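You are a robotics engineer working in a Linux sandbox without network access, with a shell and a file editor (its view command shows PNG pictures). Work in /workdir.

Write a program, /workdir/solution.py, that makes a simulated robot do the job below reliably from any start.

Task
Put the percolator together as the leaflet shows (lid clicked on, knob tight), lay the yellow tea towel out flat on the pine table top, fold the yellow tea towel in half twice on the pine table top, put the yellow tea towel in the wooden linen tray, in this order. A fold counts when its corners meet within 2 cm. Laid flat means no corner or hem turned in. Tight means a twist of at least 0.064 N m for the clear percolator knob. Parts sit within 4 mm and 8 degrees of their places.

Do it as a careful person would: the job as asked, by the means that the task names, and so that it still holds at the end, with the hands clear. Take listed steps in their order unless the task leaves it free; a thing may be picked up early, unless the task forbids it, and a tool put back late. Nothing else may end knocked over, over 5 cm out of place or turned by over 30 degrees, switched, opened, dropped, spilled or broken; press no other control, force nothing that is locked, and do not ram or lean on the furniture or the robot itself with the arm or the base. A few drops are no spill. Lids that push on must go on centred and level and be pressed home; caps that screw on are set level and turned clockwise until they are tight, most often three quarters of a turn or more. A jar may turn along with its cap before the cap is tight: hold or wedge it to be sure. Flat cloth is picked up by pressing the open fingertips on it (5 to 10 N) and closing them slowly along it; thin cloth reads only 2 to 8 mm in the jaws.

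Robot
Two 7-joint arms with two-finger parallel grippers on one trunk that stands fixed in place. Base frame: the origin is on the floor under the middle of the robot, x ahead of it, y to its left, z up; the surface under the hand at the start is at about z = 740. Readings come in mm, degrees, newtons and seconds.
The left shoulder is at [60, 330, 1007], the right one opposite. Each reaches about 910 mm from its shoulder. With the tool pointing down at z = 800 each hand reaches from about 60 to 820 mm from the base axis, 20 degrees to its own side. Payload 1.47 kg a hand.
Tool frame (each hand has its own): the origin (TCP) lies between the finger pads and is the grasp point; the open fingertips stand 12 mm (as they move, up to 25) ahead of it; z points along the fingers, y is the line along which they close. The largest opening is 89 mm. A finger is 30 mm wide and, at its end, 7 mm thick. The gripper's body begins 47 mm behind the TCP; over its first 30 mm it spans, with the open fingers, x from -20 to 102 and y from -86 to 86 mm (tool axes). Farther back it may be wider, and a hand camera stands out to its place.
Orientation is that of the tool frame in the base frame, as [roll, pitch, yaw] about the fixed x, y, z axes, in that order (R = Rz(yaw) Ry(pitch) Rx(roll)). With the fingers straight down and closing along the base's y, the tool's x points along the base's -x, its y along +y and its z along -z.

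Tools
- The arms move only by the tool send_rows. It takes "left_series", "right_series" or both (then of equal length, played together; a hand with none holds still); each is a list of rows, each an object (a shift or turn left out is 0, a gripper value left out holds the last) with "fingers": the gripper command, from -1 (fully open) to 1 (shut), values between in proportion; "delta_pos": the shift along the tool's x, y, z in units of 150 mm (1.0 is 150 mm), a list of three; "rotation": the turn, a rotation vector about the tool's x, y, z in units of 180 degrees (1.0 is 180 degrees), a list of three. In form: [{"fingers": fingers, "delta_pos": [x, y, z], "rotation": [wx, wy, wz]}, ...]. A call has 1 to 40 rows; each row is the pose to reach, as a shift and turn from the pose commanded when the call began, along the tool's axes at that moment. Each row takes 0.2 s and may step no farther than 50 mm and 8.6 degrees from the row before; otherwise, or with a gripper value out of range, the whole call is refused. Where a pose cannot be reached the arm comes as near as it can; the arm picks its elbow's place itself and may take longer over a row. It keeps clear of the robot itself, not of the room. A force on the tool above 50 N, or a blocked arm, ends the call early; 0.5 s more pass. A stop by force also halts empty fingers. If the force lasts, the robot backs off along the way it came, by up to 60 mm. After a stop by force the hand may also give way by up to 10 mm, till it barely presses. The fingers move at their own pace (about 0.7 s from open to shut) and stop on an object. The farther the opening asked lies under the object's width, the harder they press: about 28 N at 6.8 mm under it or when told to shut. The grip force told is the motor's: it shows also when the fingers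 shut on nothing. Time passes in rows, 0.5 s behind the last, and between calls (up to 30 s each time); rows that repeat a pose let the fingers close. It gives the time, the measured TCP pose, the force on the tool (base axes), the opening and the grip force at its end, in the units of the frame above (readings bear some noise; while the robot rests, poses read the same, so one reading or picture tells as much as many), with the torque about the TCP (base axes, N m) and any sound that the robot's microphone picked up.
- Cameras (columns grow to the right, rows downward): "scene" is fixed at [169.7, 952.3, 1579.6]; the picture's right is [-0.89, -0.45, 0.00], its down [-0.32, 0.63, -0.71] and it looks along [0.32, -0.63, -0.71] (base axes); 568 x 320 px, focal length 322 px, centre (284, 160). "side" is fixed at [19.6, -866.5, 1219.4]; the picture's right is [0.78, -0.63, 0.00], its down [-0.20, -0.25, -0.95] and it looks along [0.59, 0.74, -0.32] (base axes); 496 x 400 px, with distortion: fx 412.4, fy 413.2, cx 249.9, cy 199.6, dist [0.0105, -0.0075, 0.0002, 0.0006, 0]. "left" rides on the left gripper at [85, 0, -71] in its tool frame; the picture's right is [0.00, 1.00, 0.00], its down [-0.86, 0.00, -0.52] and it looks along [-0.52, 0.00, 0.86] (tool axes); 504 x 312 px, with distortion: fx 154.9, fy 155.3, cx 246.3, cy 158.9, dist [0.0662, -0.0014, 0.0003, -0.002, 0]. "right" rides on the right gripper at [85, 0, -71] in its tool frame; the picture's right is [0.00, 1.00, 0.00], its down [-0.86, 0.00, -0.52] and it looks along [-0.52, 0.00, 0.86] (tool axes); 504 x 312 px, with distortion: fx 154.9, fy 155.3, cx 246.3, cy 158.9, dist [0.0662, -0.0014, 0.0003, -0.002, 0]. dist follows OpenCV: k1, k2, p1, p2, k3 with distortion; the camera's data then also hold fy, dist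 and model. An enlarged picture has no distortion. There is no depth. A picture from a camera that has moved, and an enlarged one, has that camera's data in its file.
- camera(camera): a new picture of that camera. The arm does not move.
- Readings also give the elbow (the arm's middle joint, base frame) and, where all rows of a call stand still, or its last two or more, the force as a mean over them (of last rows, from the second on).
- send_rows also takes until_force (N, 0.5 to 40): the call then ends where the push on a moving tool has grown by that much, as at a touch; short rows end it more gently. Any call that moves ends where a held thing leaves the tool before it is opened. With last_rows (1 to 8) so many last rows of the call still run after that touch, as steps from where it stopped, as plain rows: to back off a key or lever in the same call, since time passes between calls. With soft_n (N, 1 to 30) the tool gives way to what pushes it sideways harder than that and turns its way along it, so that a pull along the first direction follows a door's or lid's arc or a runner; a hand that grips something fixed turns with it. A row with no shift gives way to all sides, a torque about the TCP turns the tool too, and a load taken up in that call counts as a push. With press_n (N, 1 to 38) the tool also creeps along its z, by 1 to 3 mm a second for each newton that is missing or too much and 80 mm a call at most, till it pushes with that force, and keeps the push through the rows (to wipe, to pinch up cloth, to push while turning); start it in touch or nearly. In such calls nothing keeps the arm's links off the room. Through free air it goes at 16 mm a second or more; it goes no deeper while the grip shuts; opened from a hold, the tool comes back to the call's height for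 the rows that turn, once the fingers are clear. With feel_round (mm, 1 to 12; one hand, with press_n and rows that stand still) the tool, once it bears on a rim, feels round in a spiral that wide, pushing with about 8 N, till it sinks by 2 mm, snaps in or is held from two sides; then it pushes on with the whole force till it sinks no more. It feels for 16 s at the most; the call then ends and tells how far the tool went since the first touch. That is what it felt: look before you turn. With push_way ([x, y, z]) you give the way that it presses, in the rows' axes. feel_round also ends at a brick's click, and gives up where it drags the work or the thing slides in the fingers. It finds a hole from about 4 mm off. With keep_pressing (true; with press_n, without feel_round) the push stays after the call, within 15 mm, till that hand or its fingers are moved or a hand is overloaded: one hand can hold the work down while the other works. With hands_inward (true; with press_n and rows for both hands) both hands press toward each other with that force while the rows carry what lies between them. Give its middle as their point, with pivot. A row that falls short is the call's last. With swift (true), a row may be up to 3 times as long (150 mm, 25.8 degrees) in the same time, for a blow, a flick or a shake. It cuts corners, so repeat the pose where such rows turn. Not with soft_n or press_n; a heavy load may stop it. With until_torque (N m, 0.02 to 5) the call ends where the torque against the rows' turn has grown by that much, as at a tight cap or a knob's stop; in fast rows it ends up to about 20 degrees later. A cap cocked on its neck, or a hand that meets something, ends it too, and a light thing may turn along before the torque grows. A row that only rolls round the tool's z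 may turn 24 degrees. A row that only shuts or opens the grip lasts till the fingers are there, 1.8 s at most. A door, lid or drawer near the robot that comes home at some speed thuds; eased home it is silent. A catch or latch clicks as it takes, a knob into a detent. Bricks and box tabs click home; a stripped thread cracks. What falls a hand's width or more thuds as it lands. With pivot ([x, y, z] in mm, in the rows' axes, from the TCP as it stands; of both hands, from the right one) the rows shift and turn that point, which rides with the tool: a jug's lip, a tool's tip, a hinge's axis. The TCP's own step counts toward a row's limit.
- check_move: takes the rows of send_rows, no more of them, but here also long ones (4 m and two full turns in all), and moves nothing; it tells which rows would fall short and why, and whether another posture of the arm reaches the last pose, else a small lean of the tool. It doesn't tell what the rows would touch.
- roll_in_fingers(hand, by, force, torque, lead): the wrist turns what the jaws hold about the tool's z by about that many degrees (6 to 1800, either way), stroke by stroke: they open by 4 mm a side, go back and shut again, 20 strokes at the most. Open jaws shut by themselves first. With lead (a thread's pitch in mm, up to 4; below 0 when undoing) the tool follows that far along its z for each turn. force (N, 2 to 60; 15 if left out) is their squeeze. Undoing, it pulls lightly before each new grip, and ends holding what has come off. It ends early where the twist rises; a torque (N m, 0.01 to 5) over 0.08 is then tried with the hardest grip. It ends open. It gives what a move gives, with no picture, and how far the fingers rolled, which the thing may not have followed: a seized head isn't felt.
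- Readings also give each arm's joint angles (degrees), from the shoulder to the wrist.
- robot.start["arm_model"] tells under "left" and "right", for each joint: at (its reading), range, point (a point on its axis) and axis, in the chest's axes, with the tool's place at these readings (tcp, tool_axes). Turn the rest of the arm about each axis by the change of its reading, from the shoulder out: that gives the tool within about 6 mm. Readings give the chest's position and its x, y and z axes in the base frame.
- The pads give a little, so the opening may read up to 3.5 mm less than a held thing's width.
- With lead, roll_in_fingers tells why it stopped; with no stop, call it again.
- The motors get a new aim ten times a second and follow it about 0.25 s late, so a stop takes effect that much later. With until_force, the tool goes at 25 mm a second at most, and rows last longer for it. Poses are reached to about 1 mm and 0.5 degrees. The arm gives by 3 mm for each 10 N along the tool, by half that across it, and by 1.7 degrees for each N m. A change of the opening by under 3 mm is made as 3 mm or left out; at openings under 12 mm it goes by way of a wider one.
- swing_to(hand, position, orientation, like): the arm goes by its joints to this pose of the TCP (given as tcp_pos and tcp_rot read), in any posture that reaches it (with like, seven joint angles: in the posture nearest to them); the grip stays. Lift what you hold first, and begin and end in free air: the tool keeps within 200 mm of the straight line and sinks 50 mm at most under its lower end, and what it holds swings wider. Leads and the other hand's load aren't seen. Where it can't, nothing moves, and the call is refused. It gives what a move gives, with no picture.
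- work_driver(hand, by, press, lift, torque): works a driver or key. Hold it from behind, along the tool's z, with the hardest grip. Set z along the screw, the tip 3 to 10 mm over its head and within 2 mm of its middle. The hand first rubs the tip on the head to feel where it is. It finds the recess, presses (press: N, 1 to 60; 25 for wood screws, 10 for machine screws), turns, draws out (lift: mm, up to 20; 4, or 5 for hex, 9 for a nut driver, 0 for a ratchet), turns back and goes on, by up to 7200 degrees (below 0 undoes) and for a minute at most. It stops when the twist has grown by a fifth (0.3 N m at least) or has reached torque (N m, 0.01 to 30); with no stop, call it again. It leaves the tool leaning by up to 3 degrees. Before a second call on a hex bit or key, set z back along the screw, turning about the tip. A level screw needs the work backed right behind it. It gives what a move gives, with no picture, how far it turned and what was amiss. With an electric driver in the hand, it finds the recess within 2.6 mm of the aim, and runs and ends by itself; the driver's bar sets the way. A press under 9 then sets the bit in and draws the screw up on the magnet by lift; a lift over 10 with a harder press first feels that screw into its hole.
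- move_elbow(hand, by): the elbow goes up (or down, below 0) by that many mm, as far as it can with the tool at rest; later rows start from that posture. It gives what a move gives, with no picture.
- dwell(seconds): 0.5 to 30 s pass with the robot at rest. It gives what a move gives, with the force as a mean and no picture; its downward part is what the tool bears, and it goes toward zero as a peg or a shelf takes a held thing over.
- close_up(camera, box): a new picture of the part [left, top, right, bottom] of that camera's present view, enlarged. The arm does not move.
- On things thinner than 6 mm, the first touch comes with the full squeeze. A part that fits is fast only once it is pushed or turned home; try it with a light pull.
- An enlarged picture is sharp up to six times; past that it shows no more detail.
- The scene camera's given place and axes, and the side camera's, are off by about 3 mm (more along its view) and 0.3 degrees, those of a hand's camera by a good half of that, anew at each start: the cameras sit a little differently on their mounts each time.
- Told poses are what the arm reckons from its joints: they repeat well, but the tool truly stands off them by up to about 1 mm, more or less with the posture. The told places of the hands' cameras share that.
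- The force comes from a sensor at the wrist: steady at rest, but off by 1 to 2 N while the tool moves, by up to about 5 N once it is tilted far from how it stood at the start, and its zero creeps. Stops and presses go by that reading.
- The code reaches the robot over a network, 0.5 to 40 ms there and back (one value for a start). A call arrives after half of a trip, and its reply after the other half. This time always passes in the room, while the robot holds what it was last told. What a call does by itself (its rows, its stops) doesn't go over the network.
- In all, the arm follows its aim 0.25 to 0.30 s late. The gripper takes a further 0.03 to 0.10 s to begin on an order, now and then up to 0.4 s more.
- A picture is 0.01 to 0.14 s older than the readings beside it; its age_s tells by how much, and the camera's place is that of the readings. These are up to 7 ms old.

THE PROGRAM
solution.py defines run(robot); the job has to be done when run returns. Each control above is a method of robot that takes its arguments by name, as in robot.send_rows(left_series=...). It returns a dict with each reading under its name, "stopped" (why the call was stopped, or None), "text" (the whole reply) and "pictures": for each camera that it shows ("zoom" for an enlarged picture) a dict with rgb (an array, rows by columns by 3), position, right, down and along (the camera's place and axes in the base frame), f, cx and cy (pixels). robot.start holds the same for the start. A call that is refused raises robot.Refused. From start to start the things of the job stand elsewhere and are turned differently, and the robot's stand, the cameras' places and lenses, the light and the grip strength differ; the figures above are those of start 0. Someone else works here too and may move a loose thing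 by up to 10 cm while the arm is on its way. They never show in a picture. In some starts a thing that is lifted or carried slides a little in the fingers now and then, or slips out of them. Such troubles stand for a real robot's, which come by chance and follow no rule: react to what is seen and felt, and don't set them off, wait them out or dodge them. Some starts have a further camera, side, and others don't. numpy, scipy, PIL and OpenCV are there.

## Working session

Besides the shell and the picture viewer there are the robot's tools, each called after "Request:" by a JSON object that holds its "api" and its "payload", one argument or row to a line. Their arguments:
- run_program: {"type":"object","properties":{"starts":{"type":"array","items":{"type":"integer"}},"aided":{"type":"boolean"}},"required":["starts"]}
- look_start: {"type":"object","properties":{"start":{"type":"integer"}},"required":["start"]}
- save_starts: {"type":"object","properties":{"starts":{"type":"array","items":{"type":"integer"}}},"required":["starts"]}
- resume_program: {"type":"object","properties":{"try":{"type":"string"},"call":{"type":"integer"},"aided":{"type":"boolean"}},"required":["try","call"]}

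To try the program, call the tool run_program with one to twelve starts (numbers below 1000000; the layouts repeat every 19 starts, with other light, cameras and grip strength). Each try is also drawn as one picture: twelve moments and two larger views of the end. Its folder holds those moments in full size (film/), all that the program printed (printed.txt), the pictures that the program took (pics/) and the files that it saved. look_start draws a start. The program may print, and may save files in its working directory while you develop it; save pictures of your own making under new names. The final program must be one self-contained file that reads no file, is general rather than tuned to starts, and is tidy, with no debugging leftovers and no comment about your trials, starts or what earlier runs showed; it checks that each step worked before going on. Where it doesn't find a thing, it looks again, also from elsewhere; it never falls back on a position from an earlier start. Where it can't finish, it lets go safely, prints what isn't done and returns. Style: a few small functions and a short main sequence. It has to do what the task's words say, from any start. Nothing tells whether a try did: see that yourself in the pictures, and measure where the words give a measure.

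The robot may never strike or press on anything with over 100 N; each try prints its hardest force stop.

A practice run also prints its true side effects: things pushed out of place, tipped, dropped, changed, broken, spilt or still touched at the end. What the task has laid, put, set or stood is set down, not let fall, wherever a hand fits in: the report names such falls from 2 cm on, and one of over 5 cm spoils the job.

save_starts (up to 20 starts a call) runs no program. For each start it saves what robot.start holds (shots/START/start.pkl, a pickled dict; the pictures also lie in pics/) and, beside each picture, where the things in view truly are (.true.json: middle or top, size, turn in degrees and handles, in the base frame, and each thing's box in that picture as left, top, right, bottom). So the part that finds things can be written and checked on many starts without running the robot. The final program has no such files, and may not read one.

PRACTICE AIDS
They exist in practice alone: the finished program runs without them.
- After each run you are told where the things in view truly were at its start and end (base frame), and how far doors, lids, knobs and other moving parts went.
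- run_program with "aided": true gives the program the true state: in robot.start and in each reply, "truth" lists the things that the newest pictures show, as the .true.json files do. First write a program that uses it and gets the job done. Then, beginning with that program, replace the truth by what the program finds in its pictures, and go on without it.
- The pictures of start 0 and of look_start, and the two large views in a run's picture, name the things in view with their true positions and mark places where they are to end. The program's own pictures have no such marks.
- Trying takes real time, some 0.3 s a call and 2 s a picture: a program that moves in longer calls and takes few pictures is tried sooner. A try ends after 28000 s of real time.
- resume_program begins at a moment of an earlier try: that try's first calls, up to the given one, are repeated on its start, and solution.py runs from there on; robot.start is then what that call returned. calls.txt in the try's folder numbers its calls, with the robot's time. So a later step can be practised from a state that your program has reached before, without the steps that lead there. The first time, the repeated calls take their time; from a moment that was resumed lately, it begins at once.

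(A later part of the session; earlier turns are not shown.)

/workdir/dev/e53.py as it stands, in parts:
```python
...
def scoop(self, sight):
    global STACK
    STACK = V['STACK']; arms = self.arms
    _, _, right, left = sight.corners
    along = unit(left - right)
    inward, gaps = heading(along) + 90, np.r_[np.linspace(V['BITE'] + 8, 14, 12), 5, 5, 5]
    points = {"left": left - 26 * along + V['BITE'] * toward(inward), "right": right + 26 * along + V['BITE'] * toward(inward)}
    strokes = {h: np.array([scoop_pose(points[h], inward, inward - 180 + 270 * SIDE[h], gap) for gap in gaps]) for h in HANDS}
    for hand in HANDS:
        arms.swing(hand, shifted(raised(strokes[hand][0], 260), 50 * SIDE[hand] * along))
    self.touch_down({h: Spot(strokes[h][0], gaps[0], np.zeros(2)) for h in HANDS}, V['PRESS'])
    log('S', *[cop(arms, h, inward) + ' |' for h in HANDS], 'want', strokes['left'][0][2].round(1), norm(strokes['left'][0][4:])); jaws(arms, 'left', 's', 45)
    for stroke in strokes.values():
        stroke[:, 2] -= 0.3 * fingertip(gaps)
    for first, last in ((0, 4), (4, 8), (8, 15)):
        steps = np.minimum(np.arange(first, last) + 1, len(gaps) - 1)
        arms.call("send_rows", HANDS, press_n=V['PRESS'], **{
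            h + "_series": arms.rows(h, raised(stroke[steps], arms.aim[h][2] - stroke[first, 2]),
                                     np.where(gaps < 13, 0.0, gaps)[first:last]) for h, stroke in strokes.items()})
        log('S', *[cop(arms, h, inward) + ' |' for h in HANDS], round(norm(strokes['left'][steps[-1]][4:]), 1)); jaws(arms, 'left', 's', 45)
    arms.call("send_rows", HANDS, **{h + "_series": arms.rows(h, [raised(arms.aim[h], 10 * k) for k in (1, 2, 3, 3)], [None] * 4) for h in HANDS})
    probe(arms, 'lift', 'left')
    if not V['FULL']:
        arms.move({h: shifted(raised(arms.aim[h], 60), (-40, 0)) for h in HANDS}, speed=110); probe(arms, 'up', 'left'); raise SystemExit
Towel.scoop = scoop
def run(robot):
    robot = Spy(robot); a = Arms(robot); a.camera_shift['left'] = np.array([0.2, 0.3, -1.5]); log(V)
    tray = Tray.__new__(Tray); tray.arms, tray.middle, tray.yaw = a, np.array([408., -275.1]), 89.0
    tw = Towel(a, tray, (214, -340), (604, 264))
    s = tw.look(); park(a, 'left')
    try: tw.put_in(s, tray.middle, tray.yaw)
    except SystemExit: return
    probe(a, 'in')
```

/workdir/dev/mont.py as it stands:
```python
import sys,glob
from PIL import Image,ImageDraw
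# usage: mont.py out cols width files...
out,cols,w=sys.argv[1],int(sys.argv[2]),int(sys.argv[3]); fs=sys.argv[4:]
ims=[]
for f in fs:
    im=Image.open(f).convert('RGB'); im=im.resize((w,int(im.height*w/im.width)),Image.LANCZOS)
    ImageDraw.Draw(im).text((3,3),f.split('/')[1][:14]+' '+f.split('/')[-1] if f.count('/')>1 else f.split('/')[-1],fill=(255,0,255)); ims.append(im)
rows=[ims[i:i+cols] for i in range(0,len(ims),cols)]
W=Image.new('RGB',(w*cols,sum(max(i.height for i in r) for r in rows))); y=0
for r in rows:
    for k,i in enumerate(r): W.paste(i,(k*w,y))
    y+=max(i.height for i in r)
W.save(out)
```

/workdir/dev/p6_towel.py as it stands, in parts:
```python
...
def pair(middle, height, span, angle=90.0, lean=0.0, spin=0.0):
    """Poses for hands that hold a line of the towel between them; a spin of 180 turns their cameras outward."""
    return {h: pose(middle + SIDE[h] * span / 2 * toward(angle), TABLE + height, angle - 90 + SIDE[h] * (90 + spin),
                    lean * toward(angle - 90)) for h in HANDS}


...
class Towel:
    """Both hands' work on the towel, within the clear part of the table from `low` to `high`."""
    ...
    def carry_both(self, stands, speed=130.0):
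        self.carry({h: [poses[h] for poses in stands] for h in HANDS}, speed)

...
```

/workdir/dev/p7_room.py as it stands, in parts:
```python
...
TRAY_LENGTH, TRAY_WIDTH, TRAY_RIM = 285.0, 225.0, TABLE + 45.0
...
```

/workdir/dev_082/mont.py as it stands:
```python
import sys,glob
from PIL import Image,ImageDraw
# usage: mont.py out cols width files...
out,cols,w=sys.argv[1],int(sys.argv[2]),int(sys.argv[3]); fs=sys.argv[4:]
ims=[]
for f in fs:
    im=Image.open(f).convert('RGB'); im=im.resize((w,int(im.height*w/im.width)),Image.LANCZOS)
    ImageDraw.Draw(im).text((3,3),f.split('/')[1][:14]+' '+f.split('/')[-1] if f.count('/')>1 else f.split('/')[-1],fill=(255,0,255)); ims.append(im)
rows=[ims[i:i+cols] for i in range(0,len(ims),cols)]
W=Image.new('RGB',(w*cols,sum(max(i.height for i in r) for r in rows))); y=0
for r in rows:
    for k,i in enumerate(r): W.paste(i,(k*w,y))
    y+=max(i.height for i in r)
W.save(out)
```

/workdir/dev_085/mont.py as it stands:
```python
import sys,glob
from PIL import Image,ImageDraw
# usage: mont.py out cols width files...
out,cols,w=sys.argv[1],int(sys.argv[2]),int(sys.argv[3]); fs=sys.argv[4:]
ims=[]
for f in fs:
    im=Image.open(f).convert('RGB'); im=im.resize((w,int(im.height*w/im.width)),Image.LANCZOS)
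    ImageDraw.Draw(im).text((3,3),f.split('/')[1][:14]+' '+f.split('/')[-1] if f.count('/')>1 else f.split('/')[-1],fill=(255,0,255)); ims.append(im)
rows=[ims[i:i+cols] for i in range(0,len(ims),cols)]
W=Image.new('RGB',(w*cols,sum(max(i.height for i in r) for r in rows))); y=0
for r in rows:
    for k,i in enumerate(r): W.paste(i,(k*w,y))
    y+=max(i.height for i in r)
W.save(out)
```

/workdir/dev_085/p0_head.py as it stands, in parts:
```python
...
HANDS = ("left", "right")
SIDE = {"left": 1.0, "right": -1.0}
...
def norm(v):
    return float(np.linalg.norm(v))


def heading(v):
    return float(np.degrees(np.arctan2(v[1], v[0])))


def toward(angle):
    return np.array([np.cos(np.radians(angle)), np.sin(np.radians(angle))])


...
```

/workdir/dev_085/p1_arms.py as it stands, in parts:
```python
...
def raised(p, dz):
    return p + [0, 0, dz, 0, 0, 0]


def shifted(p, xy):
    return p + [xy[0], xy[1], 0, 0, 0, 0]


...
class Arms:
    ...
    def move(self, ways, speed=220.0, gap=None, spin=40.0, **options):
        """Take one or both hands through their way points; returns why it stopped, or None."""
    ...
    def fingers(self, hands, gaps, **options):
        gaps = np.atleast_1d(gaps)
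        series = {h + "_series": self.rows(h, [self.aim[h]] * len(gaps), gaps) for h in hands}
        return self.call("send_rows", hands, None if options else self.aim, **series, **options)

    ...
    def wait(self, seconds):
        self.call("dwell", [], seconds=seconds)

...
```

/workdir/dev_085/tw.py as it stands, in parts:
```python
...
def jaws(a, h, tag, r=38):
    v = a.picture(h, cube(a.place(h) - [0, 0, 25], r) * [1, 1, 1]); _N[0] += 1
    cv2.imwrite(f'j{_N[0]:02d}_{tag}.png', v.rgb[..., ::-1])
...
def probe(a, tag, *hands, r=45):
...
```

View /tmp/a.png

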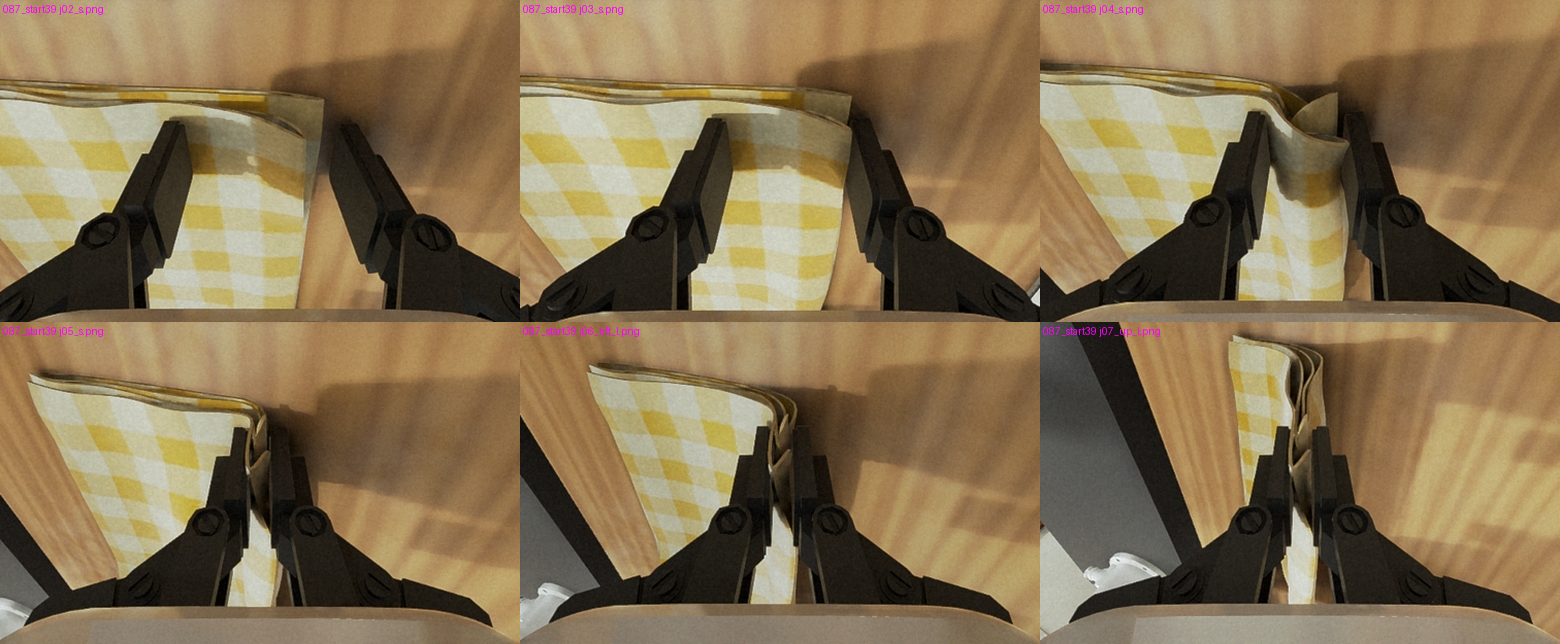

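```bash
cd /workdir; python3 - <<'E'
s=open('dev/e53.py').read()
s=s.replace("FULL=0","FULL=1").replace("; jaws(arms, 'left', 's', 45)","")
s=s.replace("Towel.scoop = scoop","""Towel.scoop = scoop
def put_in(self, sight, middle, yaw):
    arms = self.arms
    self.scoop(sight)
    left, right = arms.aim["left"][:2], arms.aim["right"][:2]
    start, span, angle = (left + right) / 2, norm(left - right), heading(left - right)
    wall = middle + 5 * toward(yaw) - TRAY_WIDTH / 2 * toward(yaw - 90)
    def at(run, height, lean=0.0):
        return pair(wall + run * toward(yaw - 90), height, span, yaw, lean, 180)
    self.carry_both([pair(start - [run, 0], height, span, angle, 0, 180) for run, height in ((40, 120), (100, 200))], 110); probe(arms, 'hang', *HANDS, r=60)
    self.carry_both([at(-45, 230, -15)], 110)
    arms.wait(1.0); probe(arms, 'out', *HANDS, r=60)
    self.carry_both([at(-45, 175, -15), at(20, 162)], 90); probe(arms, 'rim', 'left', r=60)
    self.carry_both([at(70, 120), at(130, 75)], 90); probe(arms, 'over', 'left', r=60)
    self.carry_both([at(165, 42), at(165, 38)], 90); probe(arms, 'down', 'left', r=60)
    arms.fingers(HANDS, [21, 30, 40]); probe(arms, 'open', 'left', r=60)
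    arms.move({h: [raised(arms.aim[h], 55), shifted(raised(arms.aim[h], 110), (0, 70 * SIDE[h]))] for h in HANDS}, speed=80)
Towel.put_in = put_in""")
open('dev/e53.py','w').write(s)
E
./mk.sh p5_percolator.py p7_room.py p6_towel.py tw.py p8_main.py e53.py
```

```text
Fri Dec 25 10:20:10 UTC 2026
```

Request:
{"api": "resume_program", "payload": {
  "try": "086_start39",
  "call": 318,
  "aided": true
}}

```text
start 39: the program ran to its end; ended at 638 s after 54 calls; force stops 0; side effects: linen box was pushed out of place; picture: runs/088_start39/film.png
truly, at the start (base frame, mm): percolator pot middle [595.0, 433.0, 802.0], turned -15.0 degrees; pump stem middle [396.0, 312.0, 808.0], turned -94.0 degrees; grounds basket middle [398.0, 405.0, 764.0], turned -94.0 degrees; spreader plate middle [287.0, 333.0, 750.0], turned -94.0 degrees; percolator lid middle [298.0, 458.0, 756.0], turned -94.0 degrees; clear percolator knob middle [407.0, 493.0, 758.0], turned -94.0 degrees; yellow tea towel middle [445.0, 68.0, 768.0], its own corners [[354.0, 24.0, 741.0], [444.0, 117.0, 741.0], [386.0, 158.0, 741.0], [504.0, -56.0, 741.0]], 21% lying open; pine table top top [620.0, 98.0, 740.0], turned 90.0 degrees; linen box top [448.0, -255.0, 746.0], turned -82.0 degrees; percolator leaflet middle [660.0, 111.0, 873.0], turned -95.0 degrees; wooden linen tray middle [448.0, -255.0, 762.0], turned -82.0 degrees; draining tray middle [343.0, 405.0, 746.0], turned -94.0 degrees
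truly, at the end (base frame, mm): percolator pot middle [595.0, 433.0, 802.0], turned -15.0 degrees; pump stem middle [396.0, 312.0, 808.0], turned -94.0 degrees; grounds basket middle [398.0, 405.0, 764.0], turned -94.0 degrees; spreader plate middle [287.0, 333.0, 750.0], turned -94.0 degrees; percolator lid middle [298.0, 458.0, 756.0], turned -94.0 degrees; clear percolator knob middle [407.0, 493.0, 758.0], turned -94.0 degrees; yellow tea towel middle [414.0, -264.0, 750.0], its own corners [[338.0, -158.0, 754.0], [339.0, -157.0, 753.0], [337.0, -158.0, 747.0], [333.0, -163.0, 754.0]], 25% lying open; pine table top top [620.0, 98.0, 740.0], turned 90.0 degrees; linen box top [409.0, -276.0, 746.0], turned 0.0 degrees; wooden linen tray middle [409.0, -276.0, 762.0], turned 0.0 degrees; nutmeg tin middle [465.0, -635.0, 778.0], turned -84.0 degrees; ginger tin middle [385.0, -635.0, 778.0], turned -95.0 degrees; moving label middle [605.0, -615.0, 815.0], turned -90.0 degrees; label feeder middle [631.0, -615.0, 777.0], turned -90.0 degrees; oregano tin middle [470.0, -730.0, 778.0], turned -93.0 degrees; paprika tin middle [390.0, -730.0, 778.0], turned -86.0 degrees
```

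```bash
cd /workdir; grep -E "^.{8}(S|P) " runs/088_start39/log.txt | cut -c9-200; python3 dev/mont.py /tmp/a.png 3 520 runs/088_start39/j*.png
```

```text
S l z761.8 g63.1 F24 Fin3.1 cop22 tilt4.5 | r z762.7 g62.7 F23 Fin2.4 cop19 tilt4.6 | want 762.7 4.537092947944005
S l z765.4 g46.4 F24 Fin-4.4 cop-8 tilt4.2 | r z765.4 g48.6 F23 Fin-3.2 cop1 tilt4.9 | 6.1
S l z766.6 g30.0 F24 Fin-7.0 cop-18 tilt8.6 | r z766.1 g31.9 F21 Fin-3.8 cop-6 tilt8.9 | 9.1
S l z767.0 g12.5 F23 Fin-9.5 cop-10 tilt13.3 | r z766.4 g7.2 F23 Fin-4.9 cop6 tilt13.7 | 13.0
P lift     <9> 316,115,746   317,112,744   315,113,741   310,109,745   | l 435,84,781 g11.8 F-0 T-0.14,0.04
P hang     <33> 315,111,799   321,106,799   347,109,796   314,107,797   | l 335,85,939 g12.2 F-0 T-0.07,0.00 r 332,-85,939 g6.5 F-0 T-0.06,0.05
P out      <35> 225,-157,831  232,-163,830  259,-161,826  224,-161,829  | l 252,-182,968 g11.8 F-0 T-0.11,0.02 r 248,-352,970 g6.5 F0 T-0.06,-0.07
P rim      <22> 277,-159,765  280,-160,765  297,-159,757  276,-162,763  | l 317,-183,900 g12.2 F-0 T-0.11,0.04
P over     <12> 327,-157,754  331,-155,754  329,-156,747  322,-163,754  | l 426,-185,814 g12.2 F-0 T-0.09,0.00
P down     <11> 346,-157,755  348,-155,754  346,-157,747  341,-163,755  | l 462,-185,778 g12.2 F2 T-0.06,0.05
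P open     <9> 338,-158,754  339,-157,753  337,-158,747  333,-163,754  | l 462,-184,777 g39.9 F-0 T-0.05,-0.01
P in       <9> 338,-158,754  339,-157,753  337,-158,747  333,-163,754  |
```

View /tmp/a.png

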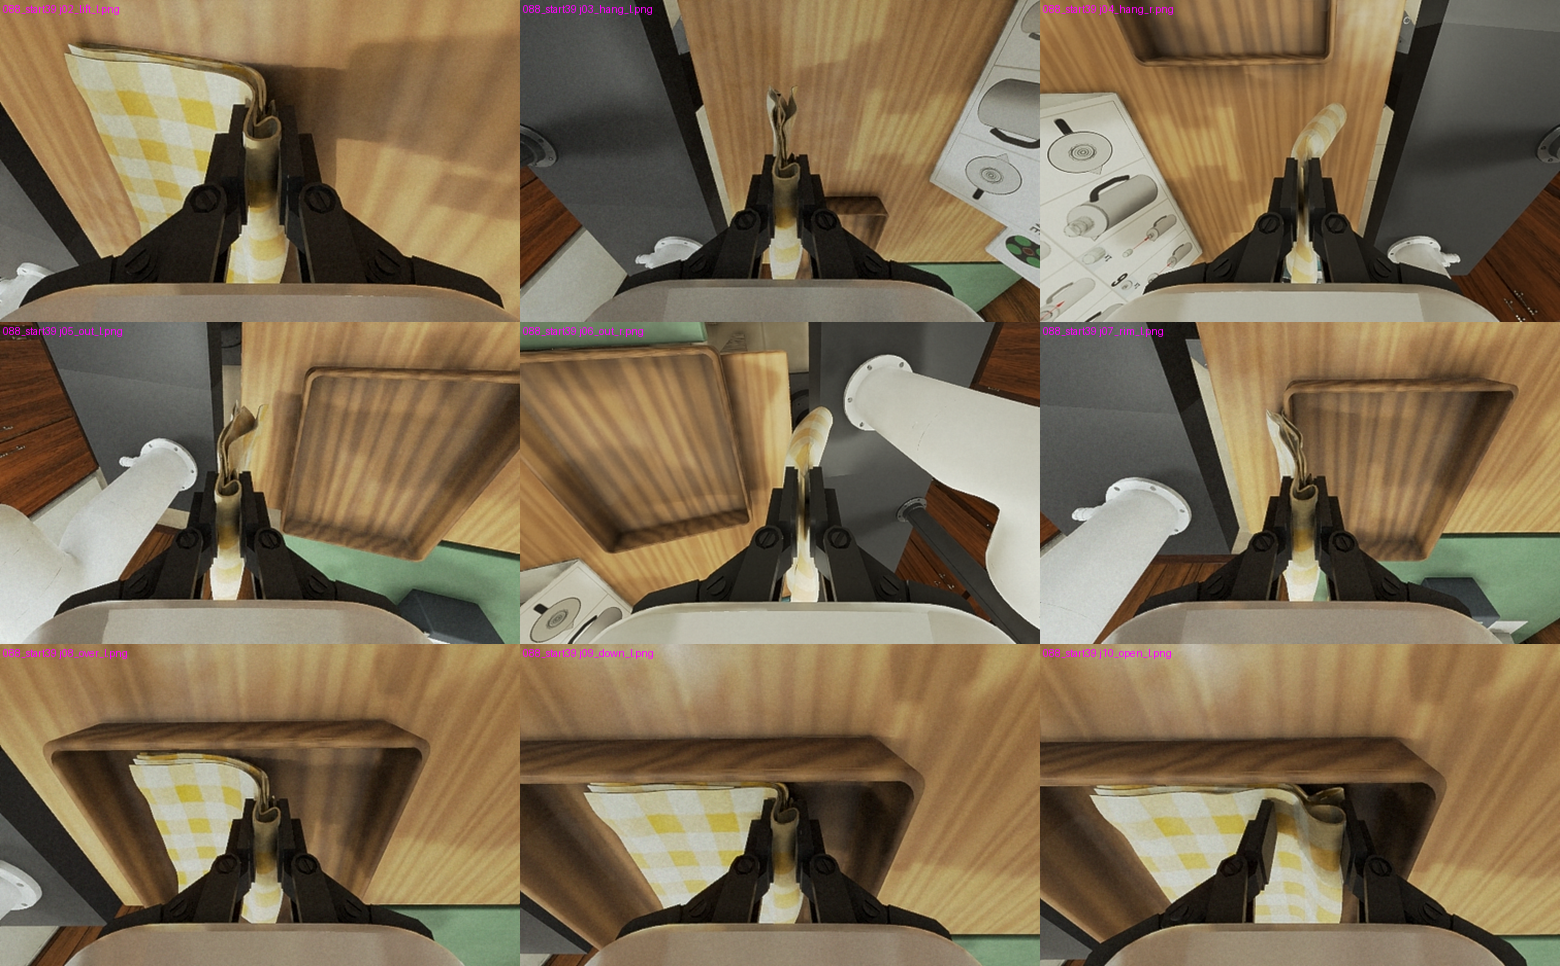

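```bash
cd /workdir; ls dev/*.py | head -100; wc -l dev/p*.py; cat mk.sh final.sh
```

```text
dev/dbg.py
dev/e1.py
dev/e10.py
dev/e11.py
dev/e12.py
dev/e13.py
dev/e14.py
dev/e15.py
dev/e16.py
dev/e17.py
dev/e18.py
dev/e19.py
dev/e2.py
dev/e20.py
dev/e21.py
dev/e22.py
dev/e23.py
dev/e24.py
dev/e25.py
dev/e26.py
dev/e27.py
dev/e28.py
dev/e29.py
dev/e3.py
dev/e30.py
dev/e31.py
dev/e32.py
dev/e33.py
dev/e34.py
dev/e35.py
dev/e36.py
dev/e37.py
dev/e38.py
dev/e39.py
dev/e4.py
dev/e40.py
dev/e41.py
dev/e42.py
dev/e43.py
dev/e44.py
dev/e45.py
dev/e46.py
dev/e47.py
dev/e48.py
dev/e49.py
dev/e5.py
dev/e50.py
dev/e51.py
dev/e52.py
dev/e53.py
dev/e6.py
dev/e7.py
dev/e8.py
dev/e9.py
dev/kin.py
dev/lib0.py
dev/mont.py
dev/off.py
dev/old2_p6.py
dev/old3_p6.py
dev/old4_p6.py
dev/old_p4.py
dev/old_p6.py
dev/p0_head.py
dev/p1_arms.py
dev/p2_view.py
dev/p3_parts_see.py
dev/p4_towel_see.py
dev/p5_percolator.py
dev/p6_towel.py
dev/p7_room.py
dev/p8_main.py
dev/r.py
dev/t1.py
dev/t10.py
dev/t11.py
dev/t12.py
dev/t13.py
dev/t14.py
dev/t15.py
dev/t2.py
dev/t20.py
dev/t21.py
dev/t22.py
dev/t23.py
dev/t24.py
dev/t3.py
dev/t30.py
dev/t31.py
dev/t32.py
dev/t33.py
dev/t34.py
dev/t35.py
dev/t4.py
dev/t5.py
dev/t6.py
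dev/t7.py
dev/t8.py
dev/t9.py
dev/tw.py
   42 dev/p0_head.py
  169 dev/p1_arms.py
   96 dev/p2_view.py
   75 dev/p3_parts_see.py
  166 dev/p4_towel_see.py
  234 dev/p5_percolator.py
  509 dev/p6_towel.py
  182 dev/p7_room.py
   52 dev/p8_main.py
 1525 total
#!/bin/bash
cd /workdir/dev; cat p0_head.py p1_arms.py p2_view.py p3_parts_see.py p4_towel_see.py dbg.py "$@" > ../solution.py; cd ..; python3 -c "import solution"; date
#!/bin/bash
cd /workdir/dev; cat p0_head.py p1_arms.py p2_view.py p3_parts_see.py p4_towel_see.py p5_percolator.py p7_room.py p6_towel.py p8_main.py | grep -v '#DBG' | sed -E 's/except Failed as trouble:$/&/' > ../solution.py; cd ..; python3 -c "import solution"; wc -l solution.py; date
```

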